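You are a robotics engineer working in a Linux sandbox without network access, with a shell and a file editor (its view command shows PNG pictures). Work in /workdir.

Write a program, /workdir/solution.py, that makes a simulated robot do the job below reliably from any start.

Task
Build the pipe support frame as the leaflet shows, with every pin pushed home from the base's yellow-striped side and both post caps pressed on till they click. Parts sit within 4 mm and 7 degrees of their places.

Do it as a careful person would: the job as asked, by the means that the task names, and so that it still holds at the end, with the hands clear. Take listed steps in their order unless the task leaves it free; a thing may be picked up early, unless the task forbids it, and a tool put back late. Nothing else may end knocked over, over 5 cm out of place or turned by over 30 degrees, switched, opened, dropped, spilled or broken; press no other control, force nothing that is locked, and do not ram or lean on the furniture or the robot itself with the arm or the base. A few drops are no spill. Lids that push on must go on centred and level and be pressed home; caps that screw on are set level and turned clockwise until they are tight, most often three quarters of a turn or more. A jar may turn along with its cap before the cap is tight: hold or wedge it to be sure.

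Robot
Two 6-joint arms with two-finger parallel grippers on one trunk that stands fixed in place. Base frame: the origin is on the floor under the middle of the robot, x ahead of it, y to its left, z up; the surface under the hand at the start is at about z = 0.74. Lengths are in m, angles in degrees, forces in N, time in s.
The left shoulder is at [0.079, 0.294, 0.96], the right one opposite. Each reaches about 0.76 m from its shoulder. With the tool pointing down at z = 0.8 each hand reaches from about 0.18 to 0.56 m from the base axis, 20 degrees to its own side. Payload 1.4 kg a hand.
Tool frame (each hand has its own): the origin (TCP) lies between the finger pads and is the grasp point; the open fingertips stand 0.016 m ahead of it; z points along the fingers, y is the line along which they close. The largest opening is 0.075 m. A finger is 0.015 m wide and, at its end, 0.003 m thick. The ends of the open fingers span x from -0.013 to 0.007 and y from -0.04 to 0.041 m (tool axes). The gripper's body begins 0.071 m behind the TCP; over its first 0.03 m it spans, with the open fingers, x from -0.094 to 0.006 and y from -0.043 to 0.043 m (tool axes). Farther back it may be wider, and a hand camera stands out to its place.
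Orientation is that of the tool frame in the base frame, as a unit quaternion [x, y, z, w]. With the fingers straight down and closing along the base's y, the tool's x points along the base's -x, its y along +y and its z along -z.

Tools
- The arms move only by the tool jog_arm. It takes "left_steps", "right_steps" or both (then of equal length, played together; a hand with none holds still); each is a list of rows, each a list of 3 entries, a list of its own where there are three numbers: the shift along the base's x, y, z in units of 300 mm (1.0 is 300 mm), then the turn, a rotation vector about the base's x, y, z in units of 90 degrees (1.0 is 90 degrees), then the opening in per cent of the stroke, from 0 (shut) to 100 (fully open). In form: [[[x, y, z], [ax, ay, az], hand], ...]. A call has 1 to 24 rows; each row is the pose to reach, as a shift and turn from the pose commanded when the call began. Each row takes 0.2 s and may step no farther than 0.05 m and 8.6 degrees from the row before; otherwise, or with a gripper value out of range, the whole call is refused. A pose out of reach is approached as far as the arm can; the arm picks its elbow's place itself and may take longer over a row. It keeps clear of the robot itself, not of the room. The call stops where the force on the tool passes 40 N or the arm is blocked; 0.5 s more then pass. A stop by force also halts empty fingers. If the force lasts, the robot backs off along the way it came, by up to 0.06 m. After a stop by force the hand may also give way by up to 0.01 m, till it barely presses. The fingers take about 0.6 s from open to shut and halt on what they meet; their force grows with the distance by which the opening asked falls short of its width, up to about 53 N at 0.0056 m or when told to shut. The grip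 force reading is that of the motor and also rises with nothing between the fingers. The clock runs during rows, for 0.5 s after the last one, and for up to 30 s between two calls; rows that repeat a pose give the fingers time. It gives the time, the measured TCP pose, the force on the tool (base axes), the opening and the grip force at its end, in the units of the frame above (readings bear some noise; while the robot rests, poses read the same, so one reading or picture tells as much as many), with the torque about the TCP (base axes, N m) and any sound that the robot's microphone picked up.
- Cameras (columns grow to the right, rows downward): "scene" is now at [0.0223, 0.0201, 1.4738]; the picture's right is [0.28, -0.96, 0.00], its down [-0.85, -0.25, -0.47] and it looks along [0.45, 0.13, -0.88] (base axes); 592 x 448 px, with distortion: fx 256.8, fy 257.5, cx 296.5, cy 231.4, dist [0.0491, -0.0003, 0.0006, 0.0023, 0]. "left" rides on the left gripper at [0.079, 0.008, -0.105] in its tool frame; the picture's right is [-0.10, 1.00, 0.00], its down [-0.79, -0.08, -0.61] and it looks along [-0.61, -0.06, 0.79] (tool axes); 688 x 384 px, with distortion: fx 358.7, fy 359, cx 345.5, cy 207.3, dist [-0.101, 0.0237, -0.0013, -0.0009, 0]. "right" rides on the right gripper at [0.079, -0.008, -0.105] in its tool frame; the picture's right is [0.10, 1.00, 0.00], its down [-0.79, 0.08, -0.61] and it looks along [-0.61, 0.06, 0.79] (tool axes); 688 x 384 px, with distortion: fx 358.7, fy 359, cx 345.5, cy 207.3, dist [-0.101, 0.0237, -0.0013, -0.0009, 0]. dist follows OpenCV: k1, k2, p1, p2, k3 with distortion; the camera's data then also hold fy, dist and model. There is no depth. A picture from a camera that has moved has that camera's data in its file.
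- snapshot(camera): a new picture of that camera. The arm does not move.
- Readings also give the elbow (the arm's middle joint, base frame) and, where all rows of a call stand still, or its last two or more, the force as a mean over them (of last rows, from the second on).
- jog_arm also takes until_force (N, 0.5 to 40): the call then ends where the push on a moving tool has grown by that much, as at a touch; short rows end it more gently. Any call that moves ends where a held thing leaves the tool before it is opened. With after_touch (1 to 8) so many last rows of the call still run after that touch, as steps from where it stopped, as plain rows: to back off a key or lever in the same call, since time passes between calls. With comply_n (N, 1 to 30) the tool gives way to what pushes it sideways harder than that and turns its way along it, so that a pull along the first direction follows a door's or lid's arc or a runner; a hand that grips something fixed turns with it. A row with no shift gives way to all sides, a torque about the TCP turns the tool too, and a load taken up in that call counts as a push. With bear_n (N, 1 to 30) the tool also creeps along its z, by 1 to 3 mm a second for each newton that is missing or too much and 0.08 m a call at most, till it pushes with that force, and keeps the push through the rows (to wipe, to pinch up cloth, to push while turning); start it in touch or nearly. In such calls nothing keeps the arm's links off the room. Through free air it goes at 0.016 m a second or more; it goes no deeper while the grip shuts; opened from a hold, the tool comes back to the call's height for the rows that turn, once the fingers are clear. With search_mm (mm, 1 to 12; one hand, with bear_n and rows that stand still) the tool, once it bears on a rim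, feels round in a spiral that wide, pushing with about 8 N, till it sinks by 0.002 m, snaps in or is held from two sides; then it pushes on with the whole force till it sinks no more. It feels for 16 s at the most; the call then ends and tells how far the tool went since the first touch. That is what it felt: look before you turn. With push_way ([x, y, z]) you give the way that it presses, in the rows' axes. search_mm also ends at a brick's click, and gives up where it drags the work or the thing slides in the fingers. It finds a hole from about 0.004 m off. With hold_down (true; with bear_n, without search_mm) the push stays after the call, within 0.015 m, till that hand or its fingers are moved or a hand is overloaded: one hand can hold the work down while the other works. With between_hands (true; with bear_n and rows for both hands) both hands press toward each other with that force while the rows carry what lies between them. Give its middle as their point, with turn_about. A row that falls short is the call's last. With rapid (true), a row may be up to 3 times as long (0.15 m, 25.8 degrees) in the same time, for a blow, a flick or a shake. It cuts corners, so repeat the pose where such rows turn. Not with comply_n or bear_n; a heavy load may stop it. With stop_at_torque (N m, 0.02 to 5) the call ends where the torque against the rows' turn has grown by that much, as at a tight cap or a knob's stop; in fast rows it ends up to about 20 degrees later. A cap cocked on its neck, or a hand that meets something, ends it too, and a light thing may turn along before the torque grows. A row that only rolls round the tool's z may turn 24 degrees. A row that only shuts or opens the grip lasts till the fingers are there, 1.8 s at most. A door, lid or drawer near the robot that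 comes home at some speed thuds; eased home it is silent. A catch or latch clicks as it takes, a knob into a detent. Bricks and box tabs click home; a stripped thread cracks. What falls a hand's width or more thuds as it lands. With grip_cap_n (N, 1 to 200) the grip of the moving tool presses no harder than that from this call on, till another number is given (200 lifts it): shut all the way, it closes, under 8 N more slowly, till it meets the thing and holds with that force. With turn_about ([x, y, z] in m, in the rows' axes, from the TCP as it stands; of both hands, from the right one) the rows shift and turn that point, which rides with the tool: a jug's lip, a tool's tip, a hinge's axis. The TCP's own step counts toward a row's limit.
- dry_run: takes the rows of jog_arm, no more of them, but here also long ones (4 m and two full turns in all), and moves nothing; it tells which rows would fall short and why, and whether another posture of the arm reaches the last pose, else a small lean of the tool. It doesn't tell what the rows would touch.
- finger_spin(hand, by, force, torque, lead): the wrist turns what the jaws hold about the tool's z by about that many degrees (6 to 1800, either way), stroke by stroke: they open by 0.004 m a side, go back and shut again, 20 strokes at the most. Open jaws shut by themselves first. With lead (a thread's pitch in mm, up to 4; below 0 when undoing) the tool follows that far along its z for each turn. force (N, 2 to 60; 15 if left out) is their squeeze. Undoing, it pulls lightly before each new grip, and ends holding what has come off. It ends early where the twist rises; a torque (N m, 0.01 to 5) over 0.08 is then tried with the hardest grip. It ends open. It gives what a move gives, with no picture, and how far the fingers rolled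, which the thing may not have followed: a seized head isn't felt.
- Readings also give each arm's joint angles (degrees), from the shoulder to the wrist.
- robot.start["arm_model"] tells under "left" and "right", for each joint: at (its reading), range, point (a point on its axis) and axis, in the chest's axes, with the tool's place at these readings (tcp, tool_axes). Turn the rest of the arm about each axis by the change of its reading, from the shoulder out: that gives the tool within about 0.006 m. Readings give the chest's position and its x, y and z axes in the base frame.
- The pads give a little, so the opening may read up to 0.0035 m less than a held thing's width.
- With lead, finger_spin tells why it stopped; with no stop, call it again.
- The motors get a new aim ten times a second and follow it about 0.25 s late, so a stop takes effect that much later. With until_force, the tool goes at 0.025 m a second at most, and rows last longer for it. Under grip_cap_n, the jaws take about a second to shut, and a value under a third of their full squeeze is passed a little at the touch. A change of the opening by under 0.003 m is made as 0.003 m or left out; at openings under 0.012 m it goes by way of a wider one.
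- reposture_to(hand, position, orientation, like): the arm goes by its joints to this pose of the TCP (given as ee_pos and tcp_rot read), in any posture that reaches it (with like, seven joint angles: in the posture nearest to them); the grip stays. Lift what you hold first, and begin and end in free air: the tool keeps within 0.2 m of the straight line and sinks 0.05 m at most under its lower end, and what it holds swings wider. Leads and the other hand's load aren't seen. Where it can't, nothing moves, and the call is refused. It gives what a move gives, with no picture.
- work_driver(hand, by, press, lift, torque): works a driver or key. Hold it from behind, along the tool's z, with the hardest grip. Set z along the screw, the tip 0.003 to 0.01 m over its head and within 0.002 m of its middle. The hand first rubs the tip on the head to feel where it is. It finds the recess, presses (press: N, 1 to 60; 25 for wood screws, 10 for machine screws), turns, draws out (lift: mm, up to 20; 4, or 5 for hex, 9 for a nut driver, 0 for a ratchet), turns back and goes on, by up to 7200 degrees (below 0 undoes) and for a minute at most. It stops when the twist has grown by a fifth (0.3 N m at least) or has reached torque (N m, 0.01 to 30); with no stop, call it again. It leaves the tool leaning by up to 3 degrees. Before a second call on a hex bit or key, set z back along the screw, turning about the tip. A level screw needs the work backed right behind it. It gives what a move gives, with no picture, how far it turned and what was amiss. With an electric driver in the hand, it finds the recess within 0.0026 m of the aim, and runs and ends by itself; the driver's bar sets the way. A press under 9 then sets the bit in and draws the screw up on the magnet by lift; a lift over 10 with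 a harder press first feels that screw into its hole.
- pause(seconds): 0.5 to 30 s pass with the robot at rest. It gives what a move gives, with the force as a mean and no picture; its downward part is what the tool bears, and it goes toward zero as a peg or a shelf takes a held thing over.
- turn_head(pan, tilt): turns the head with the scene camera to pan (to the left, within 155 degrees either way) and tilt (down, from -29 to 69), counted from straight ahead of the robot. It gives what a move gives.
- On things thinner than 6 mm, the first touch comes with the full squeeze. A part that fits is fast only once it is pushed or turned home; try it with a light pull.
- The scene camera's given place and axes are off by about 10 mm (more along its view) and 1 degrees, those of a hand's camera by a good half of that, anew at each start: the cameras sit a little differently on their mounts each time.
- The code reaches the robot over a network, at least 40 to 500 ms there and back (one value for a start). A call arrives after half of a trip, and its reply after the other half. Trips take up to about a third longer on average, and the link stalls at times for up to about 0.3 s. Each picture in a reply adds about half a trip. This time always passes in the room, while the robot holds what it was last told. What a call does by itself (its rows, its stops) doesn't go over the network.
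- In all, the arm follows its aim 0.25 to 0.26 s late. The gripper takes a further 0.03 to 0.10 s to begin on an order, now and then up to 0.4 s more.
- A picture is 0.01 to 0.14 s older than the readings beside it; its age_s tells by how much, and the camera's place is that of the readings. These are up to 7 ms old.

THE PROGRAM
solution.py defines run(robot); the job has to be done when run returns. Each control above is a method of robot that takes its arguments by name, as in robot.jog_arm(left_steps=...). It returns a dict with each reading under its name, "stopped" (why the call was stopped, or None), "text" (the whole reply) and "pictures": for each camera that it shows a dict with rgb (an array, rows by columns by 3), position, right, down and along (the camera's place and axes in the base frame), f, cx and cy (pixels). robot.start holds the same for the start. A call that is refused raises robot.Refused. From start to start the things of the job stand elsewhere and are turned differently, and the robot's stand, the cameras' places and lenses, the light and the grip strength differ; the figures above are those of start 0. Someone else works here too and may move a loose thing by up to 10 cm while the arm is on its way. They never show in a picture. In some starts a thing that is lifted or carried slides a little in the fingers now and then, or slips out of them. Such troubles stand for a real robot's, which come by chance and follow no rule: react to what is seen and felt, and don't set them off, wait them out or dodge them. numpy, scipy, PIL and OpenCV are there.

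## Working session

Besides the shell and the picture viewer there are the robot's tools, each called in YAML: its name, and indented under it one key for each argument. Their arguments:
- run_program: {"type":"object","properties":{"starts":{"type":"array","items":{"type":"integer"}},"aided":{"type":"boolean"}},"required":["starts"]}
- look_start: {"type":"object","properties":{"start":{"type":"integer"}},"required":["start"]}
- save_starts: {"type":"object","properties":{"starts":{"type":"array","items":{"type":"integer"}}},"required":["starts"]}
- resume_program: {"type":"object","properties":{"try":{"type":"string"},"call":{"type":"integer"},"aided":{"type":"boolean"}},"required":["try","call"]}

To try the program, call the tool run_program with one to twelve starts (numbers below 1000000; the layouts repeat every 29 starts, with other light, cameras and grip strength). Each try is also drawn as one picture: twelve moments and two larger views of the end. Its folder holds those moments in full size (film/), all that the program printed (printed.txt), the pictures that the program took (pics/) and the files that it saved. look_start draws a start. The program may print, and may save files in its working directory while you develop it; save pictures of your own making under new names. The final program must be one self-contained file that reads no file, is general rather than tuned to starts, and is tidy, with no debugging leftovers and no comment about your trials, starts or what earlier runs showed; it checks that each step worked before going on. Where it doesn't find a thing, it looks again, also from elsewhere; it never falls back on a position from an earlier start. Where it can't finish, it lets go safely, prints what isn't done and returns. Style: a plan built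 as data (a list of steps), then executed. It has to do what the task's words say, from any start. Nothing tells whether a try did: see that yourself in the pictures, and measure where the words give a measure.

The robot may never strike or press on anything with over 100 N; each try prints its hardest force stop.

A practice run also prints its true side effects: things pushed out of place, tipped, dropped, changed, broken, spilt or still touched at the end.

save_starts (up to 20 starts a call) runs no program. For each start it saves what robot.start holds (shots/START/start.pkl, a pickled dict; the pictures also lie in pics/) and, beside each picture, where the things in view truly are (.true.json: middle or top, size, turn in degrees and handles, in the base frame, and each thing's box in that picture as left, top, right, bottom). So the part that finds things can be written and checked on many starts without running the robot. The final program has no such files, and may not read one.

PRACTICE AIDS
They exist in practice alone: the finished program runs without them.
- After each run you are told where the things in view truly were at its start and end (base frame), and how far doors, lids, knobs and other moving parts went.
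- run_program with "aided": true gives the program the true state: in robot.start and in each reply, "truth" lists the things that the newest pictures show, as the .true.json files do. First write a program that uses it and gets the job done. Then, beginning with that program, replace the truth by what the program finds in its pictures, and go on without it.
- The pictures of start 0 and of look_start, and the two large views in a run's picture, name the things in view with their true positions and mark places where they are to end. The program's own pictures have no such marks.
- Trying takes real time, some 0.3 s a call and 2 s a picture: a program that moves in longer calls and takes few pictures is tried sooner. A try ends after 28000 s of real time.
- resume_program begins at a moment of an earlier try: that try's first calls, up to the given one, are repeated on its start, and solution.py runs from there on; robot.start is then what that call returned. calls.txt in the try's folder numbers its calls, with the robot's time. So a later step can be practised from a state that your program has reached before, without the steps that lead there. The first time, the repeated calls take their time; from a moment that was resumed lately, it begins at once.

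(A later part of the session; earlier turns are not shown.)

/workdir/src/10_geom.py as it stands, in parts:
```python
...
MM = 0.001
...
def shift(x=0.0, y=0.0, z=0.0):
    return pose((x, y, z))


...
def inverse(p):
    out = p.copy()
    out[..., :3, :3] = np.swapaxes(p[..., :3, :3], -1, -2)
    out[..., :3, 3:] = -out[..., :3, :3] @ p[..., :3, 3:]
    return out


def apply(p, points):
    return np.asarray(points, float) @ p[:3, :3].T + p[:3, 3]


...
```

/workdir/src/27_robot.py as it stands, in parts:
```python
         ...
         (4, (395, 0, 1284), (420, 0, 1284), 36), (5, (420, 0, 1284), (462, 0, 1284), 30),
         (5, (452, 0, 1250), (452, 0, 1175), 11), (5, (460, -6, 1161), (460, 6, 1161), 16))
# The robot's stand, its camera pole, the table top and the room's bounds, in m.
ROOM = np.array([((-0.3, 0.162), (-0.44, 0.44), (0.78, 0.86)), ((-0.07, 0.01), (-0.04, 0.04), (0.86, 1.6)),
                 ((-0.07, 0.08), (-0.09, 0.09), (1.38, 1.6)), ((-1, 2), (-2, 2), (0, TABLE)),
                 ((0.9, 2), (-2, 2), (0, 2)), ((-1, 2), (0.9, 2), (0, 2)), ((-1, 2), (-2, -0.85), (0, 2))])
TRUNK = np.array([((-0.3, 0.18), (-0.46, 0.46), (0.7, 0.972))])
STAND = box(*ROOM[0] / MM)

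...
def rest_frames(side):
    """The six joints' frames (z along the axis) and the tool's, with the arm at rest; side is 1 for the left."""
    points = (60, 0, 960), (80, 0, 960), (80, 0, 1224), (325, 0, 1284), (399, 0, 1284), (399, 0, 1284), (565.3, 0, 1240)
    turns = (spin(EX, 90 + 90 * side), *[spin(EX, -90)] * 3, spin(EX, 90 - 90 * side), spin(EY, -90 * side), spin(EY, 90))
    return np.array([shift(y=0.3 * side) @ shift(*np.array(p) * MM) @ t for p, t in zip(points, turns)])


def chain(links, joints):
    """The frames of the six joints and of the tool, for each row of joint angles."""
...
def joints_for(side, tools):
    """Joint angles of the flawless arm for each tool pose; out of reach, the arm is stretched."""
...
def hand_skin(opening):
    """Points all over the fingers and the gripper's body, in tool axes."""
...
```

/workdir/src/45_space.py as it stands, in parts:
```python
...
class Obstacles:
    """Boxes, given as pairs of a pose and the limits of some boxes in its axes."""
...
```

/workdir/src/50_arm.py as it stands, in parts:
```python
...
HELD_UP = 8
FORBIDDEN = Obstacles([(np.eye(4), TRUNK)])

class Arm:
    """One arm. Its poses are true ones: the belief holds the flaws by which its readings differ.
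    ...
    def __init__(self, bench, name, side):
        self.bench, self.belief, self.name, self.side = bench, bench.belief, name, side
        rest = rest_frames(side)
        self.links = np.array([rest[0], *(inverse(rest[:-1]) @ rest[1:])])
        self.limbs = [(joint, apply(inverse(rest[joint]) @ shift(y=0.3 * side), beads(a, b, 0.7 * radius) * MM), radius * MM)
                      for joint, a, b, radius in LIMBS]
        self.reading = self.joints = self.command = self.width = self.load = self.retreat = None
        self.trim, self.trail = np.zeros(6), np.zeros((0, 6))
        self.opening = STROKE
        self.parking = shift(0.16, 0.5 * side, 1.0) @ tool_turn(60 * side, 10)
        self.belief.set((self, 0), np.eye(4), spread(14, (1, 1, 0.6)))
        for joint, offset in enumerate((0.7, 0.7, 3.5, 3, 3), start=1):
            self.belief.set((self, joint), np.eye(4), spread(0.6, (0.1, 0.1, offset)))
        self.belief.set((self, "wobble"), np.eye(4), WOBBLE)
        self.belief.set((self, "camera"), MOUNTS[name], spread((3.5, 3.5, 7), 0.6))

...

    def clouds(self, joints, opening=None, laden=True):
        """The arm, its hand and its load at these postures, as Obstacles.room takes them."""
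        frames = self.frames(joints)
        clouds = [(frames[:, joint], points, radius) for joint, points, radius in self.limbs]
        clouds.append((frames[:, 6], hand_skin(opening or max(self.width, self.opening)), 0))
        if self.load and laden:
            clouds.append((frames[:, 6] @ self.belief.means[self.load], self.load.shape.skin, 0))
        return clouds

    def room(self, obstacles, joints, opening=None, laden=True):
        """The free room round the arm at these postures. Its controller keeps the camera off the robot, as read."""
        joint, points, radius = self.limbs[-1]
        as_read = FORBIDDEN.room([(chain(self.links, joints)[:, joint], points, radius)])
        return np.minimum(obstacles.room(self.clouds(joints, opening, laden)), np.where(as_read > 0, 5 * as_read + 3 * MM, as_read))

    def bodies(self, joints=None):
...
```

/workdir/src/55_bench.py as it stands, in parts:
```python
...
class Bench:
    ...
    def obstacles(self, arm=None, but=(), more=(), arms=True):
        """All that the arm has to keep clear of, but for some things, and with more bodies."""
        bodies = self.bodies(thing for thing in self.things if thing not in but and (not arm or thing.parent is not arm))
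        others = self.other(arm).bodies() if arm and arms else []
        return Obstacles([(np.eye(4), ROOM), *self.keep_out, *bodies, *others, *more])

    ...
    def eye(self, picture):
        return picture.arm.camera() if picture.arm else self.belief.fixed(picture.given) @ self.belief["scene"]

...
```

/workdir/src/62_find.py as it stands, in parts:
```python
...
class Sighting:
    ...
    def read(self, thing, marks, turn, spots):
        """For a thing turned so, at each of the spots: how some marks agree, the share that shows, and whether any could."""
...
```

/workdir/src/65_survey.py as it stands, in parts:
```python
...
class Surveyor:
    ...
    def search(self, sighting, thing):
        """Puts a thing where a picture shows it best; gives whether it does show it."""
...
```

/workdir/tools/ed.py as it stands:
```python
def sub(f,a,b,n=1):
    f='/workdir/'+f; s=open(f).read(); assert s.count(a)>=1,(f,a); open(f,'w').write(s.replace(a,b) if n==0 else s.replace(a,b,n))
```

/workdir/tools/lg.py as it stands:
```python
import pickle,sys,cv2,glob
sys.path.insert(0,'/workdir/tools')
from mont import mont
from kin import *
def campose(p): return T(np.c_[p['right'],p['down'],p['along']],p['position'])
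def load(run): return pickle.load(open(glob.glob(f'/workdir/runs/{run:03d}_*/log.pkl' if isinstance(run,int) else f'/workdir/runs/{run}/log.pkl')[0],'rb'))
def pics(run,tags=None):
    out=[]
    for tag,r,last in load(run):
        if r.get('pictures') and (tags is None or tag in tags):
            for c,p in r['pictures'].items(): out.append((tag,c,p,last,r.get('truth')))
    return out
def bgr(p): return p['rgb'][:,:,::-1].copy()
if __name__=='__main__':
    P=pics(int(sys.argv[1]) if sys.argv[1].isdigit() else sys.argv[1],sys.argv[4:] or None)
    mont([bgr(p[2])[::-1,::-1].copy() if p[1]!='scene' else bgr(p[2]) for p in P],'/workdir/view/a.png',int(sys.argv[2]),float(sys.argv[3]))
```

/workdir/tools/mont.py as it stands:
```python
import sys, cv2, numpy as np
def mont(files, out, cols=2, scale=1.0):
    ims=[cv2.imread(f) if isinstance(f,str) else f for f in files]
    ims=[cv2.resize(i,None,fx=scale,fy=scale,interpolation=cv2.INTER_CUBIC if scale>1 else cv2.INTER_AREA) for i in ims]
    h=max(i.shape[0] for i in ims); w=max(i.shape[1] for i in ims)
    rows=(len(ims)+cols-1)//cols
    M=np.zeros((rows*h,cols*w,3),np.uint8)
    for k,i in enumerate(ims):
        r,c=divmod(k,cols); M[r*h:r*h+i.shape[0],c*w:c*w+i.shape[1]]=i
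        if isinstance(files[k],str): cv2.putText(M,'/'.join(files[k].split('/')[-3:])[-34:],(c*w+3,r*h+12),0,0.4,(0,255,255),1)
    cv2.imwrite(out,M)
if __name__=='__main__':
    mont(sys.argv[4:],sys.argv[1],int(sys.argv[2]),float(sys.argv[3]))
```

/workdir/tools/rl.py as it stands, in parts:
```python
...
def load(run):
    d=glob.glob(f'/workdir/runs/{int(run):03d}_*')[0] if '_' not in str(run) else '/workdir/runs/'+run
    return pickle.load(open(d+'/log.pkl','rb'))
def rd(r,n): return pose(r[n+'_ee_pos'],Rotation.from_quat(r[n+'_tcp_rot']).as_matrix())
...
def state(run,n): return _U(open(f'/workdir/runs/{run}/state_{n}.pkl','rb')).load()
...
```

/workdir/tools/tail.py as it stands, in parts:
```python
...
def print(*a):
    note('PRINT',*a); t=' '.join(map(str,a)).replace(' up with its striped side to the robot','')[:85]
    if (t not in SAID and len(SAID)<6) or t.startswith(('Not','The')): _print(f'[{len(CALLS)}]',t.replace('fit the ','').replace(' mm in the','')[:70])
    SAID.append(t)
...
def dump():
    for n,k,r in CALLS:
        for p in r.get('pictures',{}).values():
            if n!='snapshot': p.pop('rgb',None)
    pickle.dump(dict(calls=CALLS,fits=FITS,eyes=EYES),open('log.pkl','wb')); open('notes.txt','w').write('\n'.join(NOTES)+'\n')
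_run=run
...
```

View /tmp/a.png

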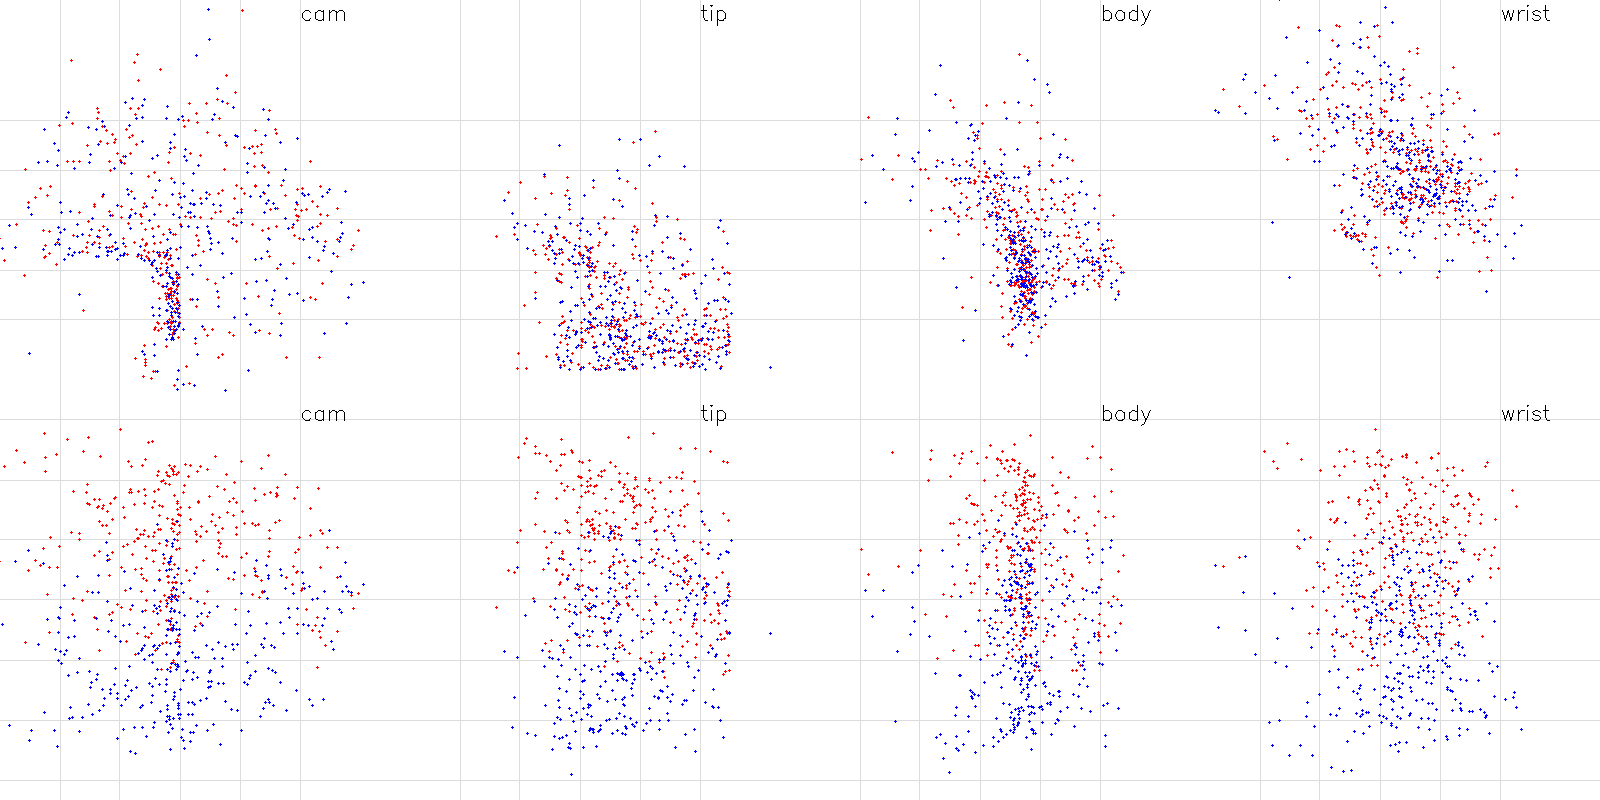

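```bash
cd /workdir; cat > /tmp/d3.py <<'E'
import sys,re,pickle; sys.path.insert(0,'/workdir/tools')
from dev import *
from scipy.optimize import least_squares
B,FREE=pickle.load(open('/tmp/bound.pkl','rb')); B=[b for b in B if b[5]<.5 and b[4]<.016]
T=np.array([b[1] for b in B]); side=np.array([b[0] for b in B]); op=np.array([b[2] for b in B])
TF=np.array([b[1] for b in FREE]); sf=np.array([b[0] for b in FREE])
def dist(T,side,x):
    box,S=x[:4],x[4:].reshape(-1,4)
    C=np.broadcast_to(S[:,:3],(len(T),len(S),3))*np.c_[np.ones(len(T)),side,np.ones(len(T))][:,None]
    X=np.einsum('nij,nkj->nki',T[:,:3,:3],C)+T[:,None,:3,3]*1000
    o=np.stack([X[...,0]-box[0],np.abs(X[...,1])-box[1],np.maximum(X[...,2]-box[2],box[3]-X[...,2])],-1)
    return np.linalg.norm(np.maximum(o,0),axis=-1)+np.minimum(o.max(-1),0)-S[:,3]
def res(x): return np.r_[dist(T,side,x).min(1),np.minimum(dist(TF,sf,x).min(1),0),.01*(x-x0)]
for S in ([(79,8,-105,38),(-44,0,-70,70),(0,0,0,20)],[(79,8,-105,38),(-44,0,-70,70),(0,0,0,20),(-44,0,-130,50)],
  [(79,8,-105,38),(-70,25,-70,40),(-70,-25,-70,40),(-15,25,-70,40),(-15,-25,-70,40),(0,0,0,20),(-44,0,-130,50),(40,0,-105,30)]):
    x0=np.r_[162,440,875,780,np.ravel(S)].astype(float); s=least_squares(res,x0,loss='soft_l1',f_scale=1.5); d=dist(T,side,s.x); r=d.min(1)
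    print(s.x[:4].round(0),s.x[4:].reshape(-1,4).round(0).tolist(),np.bincount(d.argmin(1)),'pct',np.percentile(r,[1,5,25,50,75,95,99]).round(1),'free',np.sort(dist(TF,sf,s.x).min(1))[:4])
for i in np.argsort(-np.abs(r))[:16]: print(r[i].round(0),side[i],op[i],T[i,:3,3],'cam',apply(T[i],np.array([79,0,-105])*MM),'z',T[i,:3,2],'x',T[i,:3,0],d[i].argmin())
E
tools/py /tmp/d3.py
```

```text
[160. 424. 851. 791.] [[83.0, 8.0, -118.0, 24.0], [-42.0, -1.0, -68.0, 75.0], [-18.0, 2.0, -14.0, 53.0]] [202 282 185] pct [-17.9 -11.1  -2.8   0.2   5.   36.5  82.6] free [-26.69 -17.49 -15.61 -14.88]
[159. 424. 850. 798.] [[84.0, 8.0, -118.0, 24.0], [-43.0, -1.0, -67.0, 76.0], [-17.0, 1.0, -16.0, 56.0], [-35.0, -20.0, -179.0, 34.0]] [191 262 199  17] pct [-18.1 -10.7  -2.8   0.2   4.4  31.5  81.4] free [-27.23 -17.07 -15.38 -14.16]
[163. 429. 858. 795.] [[79.0, -34.0, -78.0, -20.0], [-75.0, 44.0, -62.0, 23.0], [-79.0, -45.0, -63.0, 22.0], [-14.0, 33.0, -48.0, 34.0], [-11.0, -42.0, -53.0, 27.0], [-18.0, -1.0, -15.0, 47.0], [-41.0, -4.0, -168.0, 34.0], [85.0, 9.0, -121.0, 18.0]] [  3  27 103  53 112 158  31 182] pct [-16.   -6.5  -1.7   0.1   2.1  31.5  84.2] free [-23.25 -17.23 -16.15 -15.46]
124.0 -1 0 [ 0.25 -0.24  0.98] cam [ 0.14 -0.3   1.  ] z [ 0.59  0.41 -0.7 ] x [-0.68 -0.22 -0.7 ] 5
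118.0 1 0 [0.26 0.29 0.99] cam [0.14 0.25 0.99] z [ 0.77  0.21 -0.6 ] x [-0.54 -0.27 -0.8 ] 7
109.0 -1 50 [ 0.26 -0.36  0.95] cam [ 0.14 -0.33  0.99] z [ 0.54 -0.26 -0.8 ] x [-0.82  0.08 -0.57] 5
99.0 -1 100 [ 0.18 -0.46  0.97] cam [ 0.09 -0.37  0.99] z [ 0.54 -0.48 -0.69] x [-0.5   0.48 -0.72] 5
94.0 -1 50 [ 0.27 -0.4   0.96] cam [ 0.15 -0.33  0.96] z [ 0.65 -0.48 -0.59] x [-0.56  0.24 -0.8 ] 7
89.0 1 50 [0.24 0.29 0.98] cam [0.25 0.3  1.11] z [ 0.49  0.26 -0.83] x [0.74 0.39 0.55] 5
86.0 -1 0 [ 0.23 -0.25  0.98] cam [ 0.22 -0.27  1.11] z [ 0.35  0.65 -0.67] x [0.35 0.58 0.74] 5
83.0 1 0 [0.25 0.41 0.93] cam [0.15 0.34 0.98] z [ 0.46  0.28 -0.84] x [-0.66 -0.52 -0.54] 5
82.0 1 100 [0.26 0.27 0.92] cam [0.14 0.32 0.95] z [ 0.6  -0.16 -0.78] x [-0.69  0.37 -0.62] 5
81.0 1 50 [0.24 0.42 0.94] cam [0.15 0.34 0.98] z [ 0.56  0.24 -0.79] x [-0.44 -0.73 -0.53] 5
78.0 1 50 [0.26 0.23 0.9 ] cam [0.15 0.28 0.96] z [ 0.42 -0.17 -0.89] x [-0.84  0.31 -0.45] 5
77.0 -1 0 [ 0.29 -0.33  0.95] cam [ 0.16 -0.3   0.95] z [ 0.78 -0.3  -0.55] x [-0.58  0.01 -0.82] 7
71.0 -1 0 [ 0.21 -0.43  0.94] cam [ 0.12 -0.35  0.99] z [ 0.22 -0.51 -0.83] x [-0.82  0.37 -0.44] 5
66.0 1 50 [0.23 0.39 0.92] cam [0.11 0.36 0.96] z [ 0.52  0.35 -0.78] x [-0.84  0.06 -0.54] 5
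64.0 -1 50 [ 0.17 -0.22  0.95] cam [ 0.15 -0.35  0.96] z [ 0.14  0.73 -0.67] x [-0.05 -0.67 -0.74] 5
63.0 -1 0 [ 0.27 -0.32  0.9 ] cam [ 0.16 -0.27  0.93] z [ 0.6  -0.29 -0.75] x [-0.68  0.31 -0.66] 7
```

```bash
cd /workdir; cat > /tmp/d4.py <<'E'
import sys,re,pickle; sys.path.insert(0,'/workdir/tools')
from dev import *
B,FREE=pickle.load(open('/tmp/bound.pkl','rb')); B=[b for b in B if b[5]<.5 and b[4]<.016]
T=np.array([b[1] for b in B]); side=np.array([b[0] for b in B]); op=np.array([b[2] for b in B])
def bd(X,box):
    o=np.stack([X[...,0]-box[0],np.abs(X[...,1])-box[1],np.maximum(X[...,2]-box[2],box[3]-X[...,2])],-1)
    return np.linalg.norm(np.maximum(o,0),axis=-1)+np.minimum(o.max(-1),0)
box=(162,440,860,780); tiles=[]
cam=(T@np.array([.079,0,-.105,1]))[:,:3]; dc=bd(cam*1000,box)
for o in (0,50,100):
  for ho in (0,37,75):
    H=hand_skin(ho); X=np.einsum('nij,kj->nki',T[:,:3,:3],H)+T[:,None,:3,3]; d=bd(X*1000,box); m=(op==o)&(dc>48)&(T[:,2,3]<.86)
    print(o,ho,m.sum(),np.percentile(d.min(1)[m],[2,10,25,50,75,90,98]).round(0))
H=hand_skin(75); X=np.einsum('nij,kj->nki',T[:,:3,:3],H)+T[:,None,:3,3]; d=bd(X*1000,box); m=(dc>48)&(T[:,2,3]<.86); k=d.argmin(1)
from collections import defaultdict
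G=defaultdict(list)
for i in np.flatnonzero(m): G[tuple((np.abs(H[k[i]]*[0,1,0])*1000+H[k[i]]*[1000,0,1000]).round(-1).astype(int).tolist())].append(d[i].min())
for g,v in sorted(G.items()):
    if len(v)>4: print(g,len(v),np.percentile(v,[10,50,90]).round(0))
print('cam',np.percentile(dc[(d.min(1)>25)&(dc<60)],[2,10,25,50,75,90,98]).round(0))
E
tools/py /tmp/d4.py
```

```text
0 0 93 [ 2.  6. 12. 19. 21. 32. 68.]
0 37 93 [ 2.  5. 10. 16. 19. 21. 68.]
0 75 93 [-5. -0.  0.  2.  3.  4. 68.]
50 0 75 [ 4. 10. 14. 19. 22. 28. 38.]
50 37 75 [ 4.  6. 11. 16. 18. 20. 32.]
50 75 75 [-4. -0.  0.  1.  3.  6. 30.]
100 0 108 [-2.  5. 11. 17. 20. 23. 38.]
100 37 108 [-3.  3.  9. 15. 19. 20. 22.]
100 75 108 [-6. -2.  0.  1.  3.  4. 21.]
(-90, 40, -90) 27 [-2.  5. 24.]
(-90, 60, -60) 67 [-0.  1.  4.]
(-90, 60, -50) 6 [-2. -1.  2.]
(-90, 60, -40) 10 [-10.  -3.   1.]
(-80, 50, -40) 5 [-6. -2.  1.]
(-80, 60, -60) 8 [-1.  1.  3.]
(-40, 60, -60) 7 [-1.  1.  3.]
(-30, 40, 0) 5 [-1.  1.  3.]
(-30, 60, -60) 5 [-2.  1.  6.]
(-10, 60, -60) 5 [-0.  3.  4.]
(10, 40, -90) 7 [30. 67. 83.]
(10, 40, 0) 6 [-1.  0.  1.]
(10, 40, 20) 21 [-1.  2.  3.]
(10, 50, -20) 7 [-2.  1.  2.]
(10, 60, -60) 42 [0. 1. 2.]
(10, 60, -40) 6 [-1.  2.  3.]
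cam [ 5. 13. 22. 30. 35. 37. 46.]
```

```bash
cd /workdir; cat > /tmp/d5.py <<'E'
import sys,re,pickle; sys.path.insert(0,'/workdir/tools')
from rl import *
def bd(X,box=(162,440,860,780)):
    X=X*1000; o=np.stack([X[...,0]-box[0],np.abs(X[...,1])-box[1],np.maximum(X[...,2]-box[2],box[3]-X[...,2])],-1)
    return np.linalg.norm(np.maximum(o,0),axis=-1)+np.minimum(o.max(-1),0)
for f in sorted(glob.glob('/workdir/runs/0[12]*/notes.txt')):
    if "meet the robot" not in open(f).read() or f.split('/')[-2]<'014': continue
    L=pickle.load(open(f.replace('notes.txt','log.pkl'),'rb'))['calls']; last=-99
    for i,(n,k,r) in enumerate(L):
        m=re.search(r"(\w+) hand out of reach.*\(row (\d+): the arm would meet the robot's body; short by ([\d.]+) m and ([\d.]+)",r.get('text',''))
        if m and i>last+30:
            last=i; s=m[1]; T=rd(r,s); w=r[s+'_width']*1000; sd=1 if s=='left' else -1; q=joints_for(sd,T[None]); fr=chain(np.array([rest_frames(sd)[0],*(inverse(rest_frames(sd)[:-1])@rest_frames(sd)[1:])]),q)[0]
            print(f.split('/')[-2],i,s,m[2],'of',len(k[s+'_steps']),m[3],m[4],'w',round(w),'hand',bd(apply(T,hand_skin(w))).min().round(0),bd(apply(T,hand_skin(75))).min().round(0),'cam',(apply(T,np.array([.079,0,-.105]))*1000).round(0),'wrist',(fr[4,:3,3]*1000).round(0),q[0].round(0))
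E
tools/py /tmp/d5.py
```

```text
016_start61 63 right 3 of 4 0.004 9.0 w 75 hand 83.0 83.0 cam [ 243. -374. 1077.] wrist [ 168. -263. 1106.] [  19.  -40.  140.   70.  102. -104.]
018_start123 446 right 8 of 10 0.005 1.0 w 75 hand 69.0 69.0 cam [ 104. -294. 1027.] wrist [ 207. -322. 1113.] [ -8. -32. 135.  64.  91.   6.]
018_start125 836 left 6 of 6 0.003 1.0 w 75 hand 3.0 3.0 cam [218. -99. 893.] wrist [ 238. -195.  990.] [ 70.  62.  46.  55.  78. -13.]
019_start145 410 left 8 of 8 0.01 3.0 w 16 hand 4.0 4.0 cam [317. -99. 932.] wrist [ 179. -106.  933.] [  74.   54.   77.   76.  123. -104.]
020_start150 22 left 6 of 15 0.006 7.0 w 75 hand 100.0 100.0 cam [   7.  354. 1084.] wrist [ 123.  388. 1149.] [-54. -39. 130.  82.  98. -33.]
020_start174 439 left 2 of 3 0.006 0.0 w 44 hand 2.0 -9.0 cam [202. 257. 911.] wrist [207. 378. 976.] [-28. -10. 156.  30.  90.  58.]
020_start177 573 right 2 of 2 0.004 0.0 w 44 hand 1.0 -15.0 cam [ 225. -396.  904.] wrist [ 222. -261.  932.] [ 13.   6. 157.  24. 103. -79.]
020_start177 641 right 1 of 2 0.003 0.0 w 44 hand 0.0 -15.0 cam [ 213. -235.  895.] wrist [ 219. -370.  924.] [-24.  10. 155.  24.  79.  64.]
020_start189 388 left 8 of 9 0.006 1.0 w 16 hand -2.0 -2.0 cam [ 329. -134.  912.] wrist [ 197. -107.  941.] [  71.   40.  106.  -14.   86. -101.]
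020_start189 437 left 8 of 9 0.01 1.0 w 16 hand -1.0 -1.0 cam [ 328. -135.  914.] wrist [ 196. -106.  940.] [  72.   40.  107.  -16.   86. -102.]
020_start189 482 left 8 of 9 0.006 1.0 w 16 hand -1.0 -1.0 cam [ 328. -131.  910.] wrist [ 196. -106.  936.] [  72.   41.  107.  -16.   87. -101.]
020_start189 529 left 9 of 9 0.02 3.0 w 16 hand -0.0 -0.0 cam [ 329. -129.  905.] wrist [ 197. -103.  932.] [  71.   41.  108.  -15.   87. -102.]
020_start189 575 left 11 of 12 0.024 3.0 w 16 hand 0.0 0.0 cam [ 326. -135.  929.] wrist [ 194. -105.  951.] [  72.   38.  108.  -16.   87. -103.]
```

```bash
cd /workdir; cat > /tmp/d6.py <<'E'
import sys,re,pickle; sys.path.insert(0,'/workdir/tools')
from dev import *
from scipy.optimize import least_squares
B,FREE=pickle.load(open('/tmp/bound.pkl','rb')); B=[b for b in B if b[4]<.016]
def bd(X,box=(162,440,860,780)):
    o=np.stack([X[...,0]-box[0],np.abs(X[...,1])-box[1],np.maximum(X[...,2]-box[2],box[3]-X[...,2])],-1)
    return np.linalg.norm(np.maximum(o,0),axis=-1)+np.minimum(o.max(-1),0)
def prep(S):
    T=np.array([b[1] for b in S]); side=np.array([b[0] for b in S]); M=np.diag([1,-1,1,1.]); T[side<0]=M@T[side<0]@M
    rest=rest_frames(1); q=joints_for(1,T); fr=chain(np.array([rest[0],*(inverse(rest[:-1])@rest[1:])]),q)@inverse(rest)@shift(y=.3)
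    H=hand_skin(75); dh=bd((np.einsum('nij,kj->nki',T[:,:3,:3],H)+T[:,None,:3,3])*1000).min(1); fr[...,:3,3]*=1000; fr=fr.copy()
    T=T.copy(); T[:,:3,3]*=1000; return T,fr,dh,q
def at(F,p): return F[:,:3,:3]@p+F[:,:3,3]
def seg(X,a,b):
    t=np.clip(((X-a)*(b-a)).sum(-1)/((b-a)**2).sum(-1),0,1); return np.linalg.norm(X-a-t[:,None]*(b-a),axis=1)
def dist(D,x):
    T,fr,dh,q=D; c=at(T,x[:3]); w=at(T,np.array([-44,0,x[4]]))
    col=lambda X:seg(X,np.array([[x[6],300,800]]),np.array([[x[6],300,x[7]]]))-x[8]
    up=lambda X:seg(X,at(fr[:,1],np.array([80,0,960])),at(fr[:,1],np.array([80,0,1224])))-x[9]
    return np.c_[dh-1,bd(c)-x[3],bd(w)-x[5],col(c)-x[3],col(w)-x[5],up(c)-x[3],up(w)-x[5]]
D,F=prep(B),prep(FREE); x0=np.array([84,8,-119,22,-150,36,60,950,55,35.])
s=least_squares(lambda x:np.r_[dist(D,x).min(1),np.minimum(dist(F,x).min(1),0),.02*(x-x0)],x0,loss='soft_l1',f_scale=1.5); d=dist(D,s.x); r=d.min(1); k=d.argmin(1)
print(s.x.round(0),'free',np.sort(dist(F,s.x).min(1))[:6])
for j in range(7): print(j,(k==j).sum(),np.percentile(r[k==j],[0,5,25,50,75,95,100]).round(0) if (k==j).any() else '')
for i in np.argsort(-r)[:12]: print(r[i].round(0),k[i],D[0][i,:3,3].round(0),'cam',at(D[0],s.x[:3])[i].round(0),D[3][i].round(0))
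E
tools/py /tmp/d6.py
```

```text
[  86.    9. -124.   16. -172.   33.   18.  940.   87.   48.] free [-13.23 -10.87  -7.47  -5.84  -5.64  -5.64]
0 424 [-13.  -5.  -1.   0.   1.   8.  66.]
1 172 [-15.  -4.  -2.   0.   2.   3.  16.]
2 28 [-6. -6. -4. -0.  2. 16. 28.]
3 11 [-3. -3. -1.  0.  1. 10. 11.]
4 0 
5 31 [-6. -4. -2. -0.  2. 18. 39.]
6 3 [63. 63. 64. 64. 68. 71. 71.]
71.0 6 [245. 292. 978.] cam [ 252.  286. 1129.] [  44.  -45.  145.   69.  122. -111.]
66.0 0 [190. 378. 929.] cam [ 254.  418. 1060.] [  6. -16. 137.  78. 107. -94.]
64.0 6 [233. 250. 981.] cam [ 212.  276. 1128.] [-40. -27. 145.  74.  44.  75.]
63.0 6 [233. 377. 942.] cam [ 217.  418. 1086.] [   5.  -47.  150.   57.  108. -105.]
60.0 0 [231. 245. 950.] cam [ 214.  241. 1100.] [-31. -33. 148.  65.  53.  84.]
60.0 0 [190. 230. 942.] cam [184. 381. 955.] [ -16.  -37.  145.   78.   39. -109.]
49.0 0 [163. 252. 921.] cam [ 181.  241. 1071.] [-22.  -6. 139.  77.  72.  48.]
44.0 0 [140.  99. 928.] cam [-10. 116. 929.] [ 98.  -2. 128.  72. 144.  99.]
44.0 0 [188. 264. 925.] cam [ 154.  201. 1058.] [-14. -32. 142.  69.  81.  64.]
39.0 5 [170. 222. 946.] cam [157. 371. 965.] [ -9. -44. 145.  77.  42. -91.]
35.0 0 [171. 353. 906.] cam [ 93. 451. 990.] [-36. -23. 140.  70.  68. -74.]
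32.0 0 [176. 192. 927.] cam [ 152.  203. 1075.] [-14. -26. 152.  64.  53.  64.]
```

```bash
cd /workdir; for d in runs/01[0-9]_* runs/02*; do [ -f $d/notes.txt ] && grep -v "   fit " $d/notes.txt | grep -A4 "take.* cant [1234]" | grep "take\|PRINT\|MOVED\|truth-bel" | sed "s#^#${d#runs/} #" | cut -c1-130; done | grep -A1 "cant [1234]" | grep -v "^--" | head -40
cat >> /tmp/d6.py <<'E'
print('---')
H=hand_skin(75)*1000
def dist(D,x):
    T,fr,dh,q=D; c=at(T,x[:3]); w=at(T,np.array([-44,0,x[4]])); X=np.einsum('nij,kj->nki',T[:,:3,:3],H[H[:,2]<-30])+T[:,None,:3,3]
    def sg(X,a,b):
        a,b=a[:,None],b[:,None]; t=np.clip(((X-a)*(b-a)).sum(-1)/((b-a)**2).sum(-1),0,1); return np.linalg.norm(X-a-t[...,None]*(b-a),axis=2).min(1)
    col=lambda X:sg(X,np.array([[x[6],300,800]]),np.array([[x[6],300,x[7]]]))-x[8]
    up=lambda X:sg(X,at(fr[:,1],np.array([80,0,960])),at(fr[:,1],np.array([80,0,1224])))-x[9]
    return np.c_[dh-1,bd(c)-x[3],bd(w)-x[5],col(c[:,None])-x[3],col(X),up(c[:,None])-x[3],up(w[:,None])-x[5],up(X)]
s=least_squares(lambda x:np.r_[dist(D,x).min(1),np.minimum(dist(F,x).min(1),0),.02*(x-x0)],x0,loss='soft_l1',f_scale=1.5); d=dist(D,s.x); r=d.min(1); k=d.argmin(1)
print(s.x.round(0),'free',np.sort(dist(F,s.x).min(1))[:6])
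for j in range(8): print(j,(k==j).sum(),np.percentile(r[k==j],[0,5,25,50,75,95,100]).round(0) if (k==j).any() else '')
for i in np.argsort(-r)[:12]: print(r[i].round(0),k[i],D[0][i,:3,3].round(0),'cam',at(D[0],s.x[:3])[i].round(0),D[3][i].round(0))
E
tools/py /tmp/d6.py | sed -n '/---/,$p'
```

```text
018_start125 [834] take left bar cost 5.9 hold 18 [-40.   0.  18.] lean 16 twin 1 cant 1 way 0
018_start125 [850]      truth-belief bar [-2.  1.  1.] tilt 9 8.5 yaw -84.0 -83.9
018_start131 [529] take right cradle cost 4.4 hold 41 [ 0.  0. 27.] lean 0 twin 1 cant 2 way 0
018_start131 [543]      truth-belief cradle [-3.  4. -1.] tilt 0 9.5 yaw -105.0 -105.2
019_start118 [504] take left cradle cost 3.9 hold 12 [ 0.  0. 20.] lean 10 twin 1 cant 2 way 0
019_start118 [522]      truth-belief cradle [-9.  6. -1.] tilt 4 8.8 yaw -56.0 -54.6
019_start118 [536] take right cradle cost 5.3 hold 41 [ 0.  0. 27.] lean 0 twin 1 cant 1 way 1
019_start118 [557]      truth-belief cradle [-8.  5.  1.] tilt 0 8.4 yaw -89.0 91.3
019_start119 [483] take right bar cost 5.3 hold 14 [-40.   0.  18.] lean 16 twin 1 cant 1 way 0
019_start119 [483] PRINT fit the lower crossbar: the right hand has no room
019_start119 [488] take right bar cost 5.3 hold 14 [-40.   0.  18.] lean 16 twin 1 cant 1 way 0
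019_start119 [488] PRINT fit the lower crossbar: the right hand has no room
019_start119 [490] take right bar cost 5.3 hold 14 [-40.   0.  18.] lean 16 twin 1 cant 1 way 0
019_start119 [490] PRINT fit the lower crossbar: the right hand has no room
019_start119 [492] take right bar cost 5.3 hold 14 [-40.   0.  18.] lean 16 twin 1 cant 1 way 0
019_start119 [492] PRINT fit the lower crossbar: the right hand has no room
019_start119 [494] take right bar cost 5.3 hold 14 [-40.   0.  18.] lean 16 twin 1 cant 1 way 0
019_start119 [494] PRINT fit the lower crossbar: the right hand has no room
020_start153 [427] take right bar cost 4.8 hold 14 [-40.   0.  18.] lean 16 twin 1 cant 1 way 0
020_start153 [442]      truth-belief bar [ 7. -2.  2.] tilt 9 7.9 yaw -79.0 -79.3
020_start153 [720] take left cradle cost 4.0 hold 16 [ 0.  0. 20.] lean 30 twin 0 cant 2 way 0
020_start153 [735]      truth-belief cradle [ 5. -3. -1.] tilt 3 8.8 yaw -161.0 18.6
020_start174 [464] take left bar cost 8.4 hold 5 [-58.   0.  18.] lean 0 twin 0 cant 2 way 0
020_start174 [476]      truth-belief bar [0. 3. 0.] tilt 8 8.3 yaw -92.0 88.2
020_start177 [565] take right bar cost 4.4 hold 14 [-40.   0.  18.] lean 16 twin 0 cant 2 way 0
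020_start177 [632] take right bar cost 4.6 hold 14 [-40.   0.  18.] lean 16 twin 1 cant 1 way 0
020_start189 [133] take left post cost 4.1 hold 76 [  0.   0. 117.] lean 75 twin 0 cant 1 way 1
020_start189 [148]      truth-belief post [-7.  4.  1.] tilt 90 87.5 yaw -164.0 32.2
---
[  86.    9. -124.   16. -177.   31.   16.  939.   88.   48.] free [-13.18 -11.18  -7.47  -5.84  -5.64  -5.64]
0 408 [-13.  -5.  -1.   0.   1.   3.  44.]
1 173 [-15.  -4.  -1.   0.   2.   4.  16.]
2 24 [-4. -4. -2. -0.  4. 17. 26.]
3 12 [-3. -3. -1.  0.  1. 10. 11.]
4 0 
5 28 [-6. -4. -2. -1.  1.  3.  4.]
6 0 
7 24 [-3. -3. -1.  2.  4.  8. 10.]
44.0 0 [140.  99. 928.] cam [-10. 116. 929.] [ 98.  -2. 128.  72. 144.  99.]
26.0 2 [359. 111. 752.] cam [221. 170. 733.] [ 46.  43. 155. -78. 121.   2.]
18.0 2 [ 279. -197.  769.] cam [209. -67. 734.] [ 68.  51. 117. -56.  96.   7.]
16.0 1 [191.  88. 921.] cam [ 96. 201. 892.] [ 73. -52. 170.  -2. 115.  10.]
11.0 0 [188. 450. 784.] cam [ 96. 394. 890.] [-39.   1. 155.  11.  98. -16.]
11.0 3 [226. 370. 793.] cam [111. 365. 891.] [ -7.  -9. 163.   8. 102. -19.]
10.0 2 [300. -79. 753.] cam [188.  20. 732.] [ 63.  44. 137. -63. 108.  17.]
10.0 1 [236. 445. 913.] cam [ 97. 391. 886.] [-66. -52. 170.   7.  48. -15.]
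10.0 7 [176. 192. 927.] cam [ 152.  203. 1076.] [-14. -26. 152.  64.  53.  64.]
9.0 3 [238. 268. 847.] cam [118. 351. 886.] [ -8. -39. 166.  22.  63. -28.]
9.0 2 [325.  11. 767.] cam [194.  80. 736.] [ 56.  42. 151. -77. 116.  18.]
9.0 0 [304.   5. 805.] cam [298.  33. 953.] [  69.   28.  135.   -6.  121. -107.]
```

```bash
cd /workdir; cat > /tmp/e.py <<'E'
import sys; sys.path.insert(0,'/workdir/tools')
from ed import sub
sub('src/27_robot.py','''(5, (452, 0, 1250), (452, 0, 1175), 11), (5, (460, -6, 1161), (460, 6, 1161), 16))''','''(5, (452, 0, 1250), (452, 0, 1175), 11), (5, (460, -6, 1161), (460, 6, 1161), 16),
         (5, (441, -8, 1154), (441, 8, 1154), 17))
UPPER_ARM = np.array([((32, 128), (-38, 38), (930, 1224))]) * MM''')
sub('src/27_robot.py','''TRUNK = np.array([((-0.3, 0.18), (-0.46, 0.46), (0.7, 0.972))])
''','''SHOULDERS = np.array([((-0.02, 0.108), (y - 0.06, y + 0.06), (0.86, 0.96)) for y in (-0.3, 0.3)])
''')
sub('src/50_arm.py','''FORBIDDEN = Obstacles([(np.eye(4), TRUNK)])''','''TRUNK = Obstacles([(np.eye(4), ROOM[:3]), (np.eye(4), SHOULDERS)])''')
sub('src/50_arm.py','''        self.reading = self.joints = self.command''','''        self.upper_arm = Obstacles([(inverse(rest[1]) @ shift(y=0.3 * side), UPPER_ARM)])
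        self.reading = self.joints = self.command''')
sub('src/50_arm.py','''    def clouds(self, joints, opening=None, laden=True):
        """The arm, its hand and its load at these postures, as Obstacles.room takes them."""
        frames = self.frames(joints)
''','''    def clouds(self, frames, opening, laden):
        """The arm, its hand and its load for some of its frames, as Obstacles.room takes them."""
''')
sub('src/50_arm.py','''        """The free room round the arm at these postures. Its controller keeps the camera off the robot, as read."""
        joint, points, radius = self.limbs[-1]
        as_read = FORBIDDEN.room([(chain(self.links, joints)[:, joint], points, radius)])
        return np.minimum(obstacles.room(self.clouds(joints, opening, laden)), np.where(as_read > 0, 5 * as_read + 3 * MM, as_read))
''','''        """The free room round the arm at these postures. Its controller keeps the hand off the robot as it is read."""
        true, as_read = self.frames(joints), chain(self.links, joints)
        return np.min([obstacles.room(self.clouds(true, opening, laden)), self.room_from_robot(true, opening, laden),
                       3 * (self.room_from_robot(as_read, opening, False) - 4 * MM)], axis=0)

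    def room_from_robot(self, frames, opening, laden):
        hand, back = self.clouds(frames, opening, laden)[4:], inverse(frames[:, 1])
        return np.minimum(TRUNK.room(hand), self.upper_arm.room([(back @ frame, *balls) for frame, *balls in hand]))
''')
E
tools/py /tmp/e.py; grep -n "clouds(\|limbs" src/*.py | grep -v "^src/50_arm"; cat > /tmp/d7.py <<'E'
import sys,re,pickle; sys.path.insert(0,'/workdir/tools')
from rl import *
B,FREE=pickle.load(open('/tmp/bound.pkl','rb')); B=[b for b in B if b[4]<.016]
bench=state('020_start174',830)[0].bench
for name,S in (('bound',B),('free',FREE)):
    r=[]
    for a in (Arm(bench,'left',1),Arm(bench,'right',-1)):
        T=np.array([b[1] for b in S if b[0]==a.side]); r+=list(a.room_from_robot(chain(a.links,joints_for(a.side,T)),75,False)*1000)
        if name=='free': print('park',a.room_from_robot(chain(a.links,joints_for(a.side,a.parking[None])),75,False))
    print(name,np.percentile(r,[0,1,5,25,50,75,90,95,99,100]))
E
tools/py /tmp/d7.py
```

```text
src/55_bench.py:136:                limbs = other.bodies()[1:]
src/55_bench.py:138:                found += [(place, [Solid(list(itertools.product(*bulk[0])))], 0) for place, bulk in limbs]
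src/75_base.py:27:    parts = [(joint, points[::2], radius) for joint, points, radius in arm.limbs] + hand
bound [-24.1 -18.5 -11.8  -5.2  -0.1   1.6   2.9   3.4   7.5  27. ]
park [0.1]
park [0.1]
free [-18.2 -10.   -2.5  11.6  31.7  50.   50.   50.   50.   50. ]
```

```bash
cd /workdir; wc -l src/*; ls tools; cat tools/dv tools/build.sh
```

```text
   115 src/10_geom.py
   134 src/20_shape.py
   176 src/25_parts.py
   116 src/27_robot.py
   179 src/30_fit.py
    74 src/40_belief.py
    91 src/45_space.py
   267 src/50_arm.py
   247 src/55_bench.py
   166 src/60_grips.py
   192 src/62_find.py
   269 src/65_survey.py
   198 src/70_handle.py
   162 src/75_base.py
   327 src/78_build.py
    45 src/85_plan.py
  2758 total
aided.py
build.sh
cal1.py
cal2.py
cal3.py
crop.py
dev.py
dims.py
dims2.py
dims3.py
dims4.py
dry.py
dv
ed.py
explib.py
fing.py
kin.py
lay.py
lg.py
mk.sh
mont.py
n
old_70_build.txt
py
rl.py
rp.py
show.py
sim.py
stiff.py
sv.py
svlog.py
svonly.py
svrep.py
t1.py
t2.py
t3.py
t4.py
tail.py
top.py
#!/bin/bash
cd /workdir; tools/build.sh tools/tail.py tools/svlog.py tools/svrep.py "$@"; tools/py -c "compile(open('solution.py').read(),'s','exec')"
#!/bin/bash
cat /workdir/src/[0-9]*.py "$@" > /workdir/solution.py
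```

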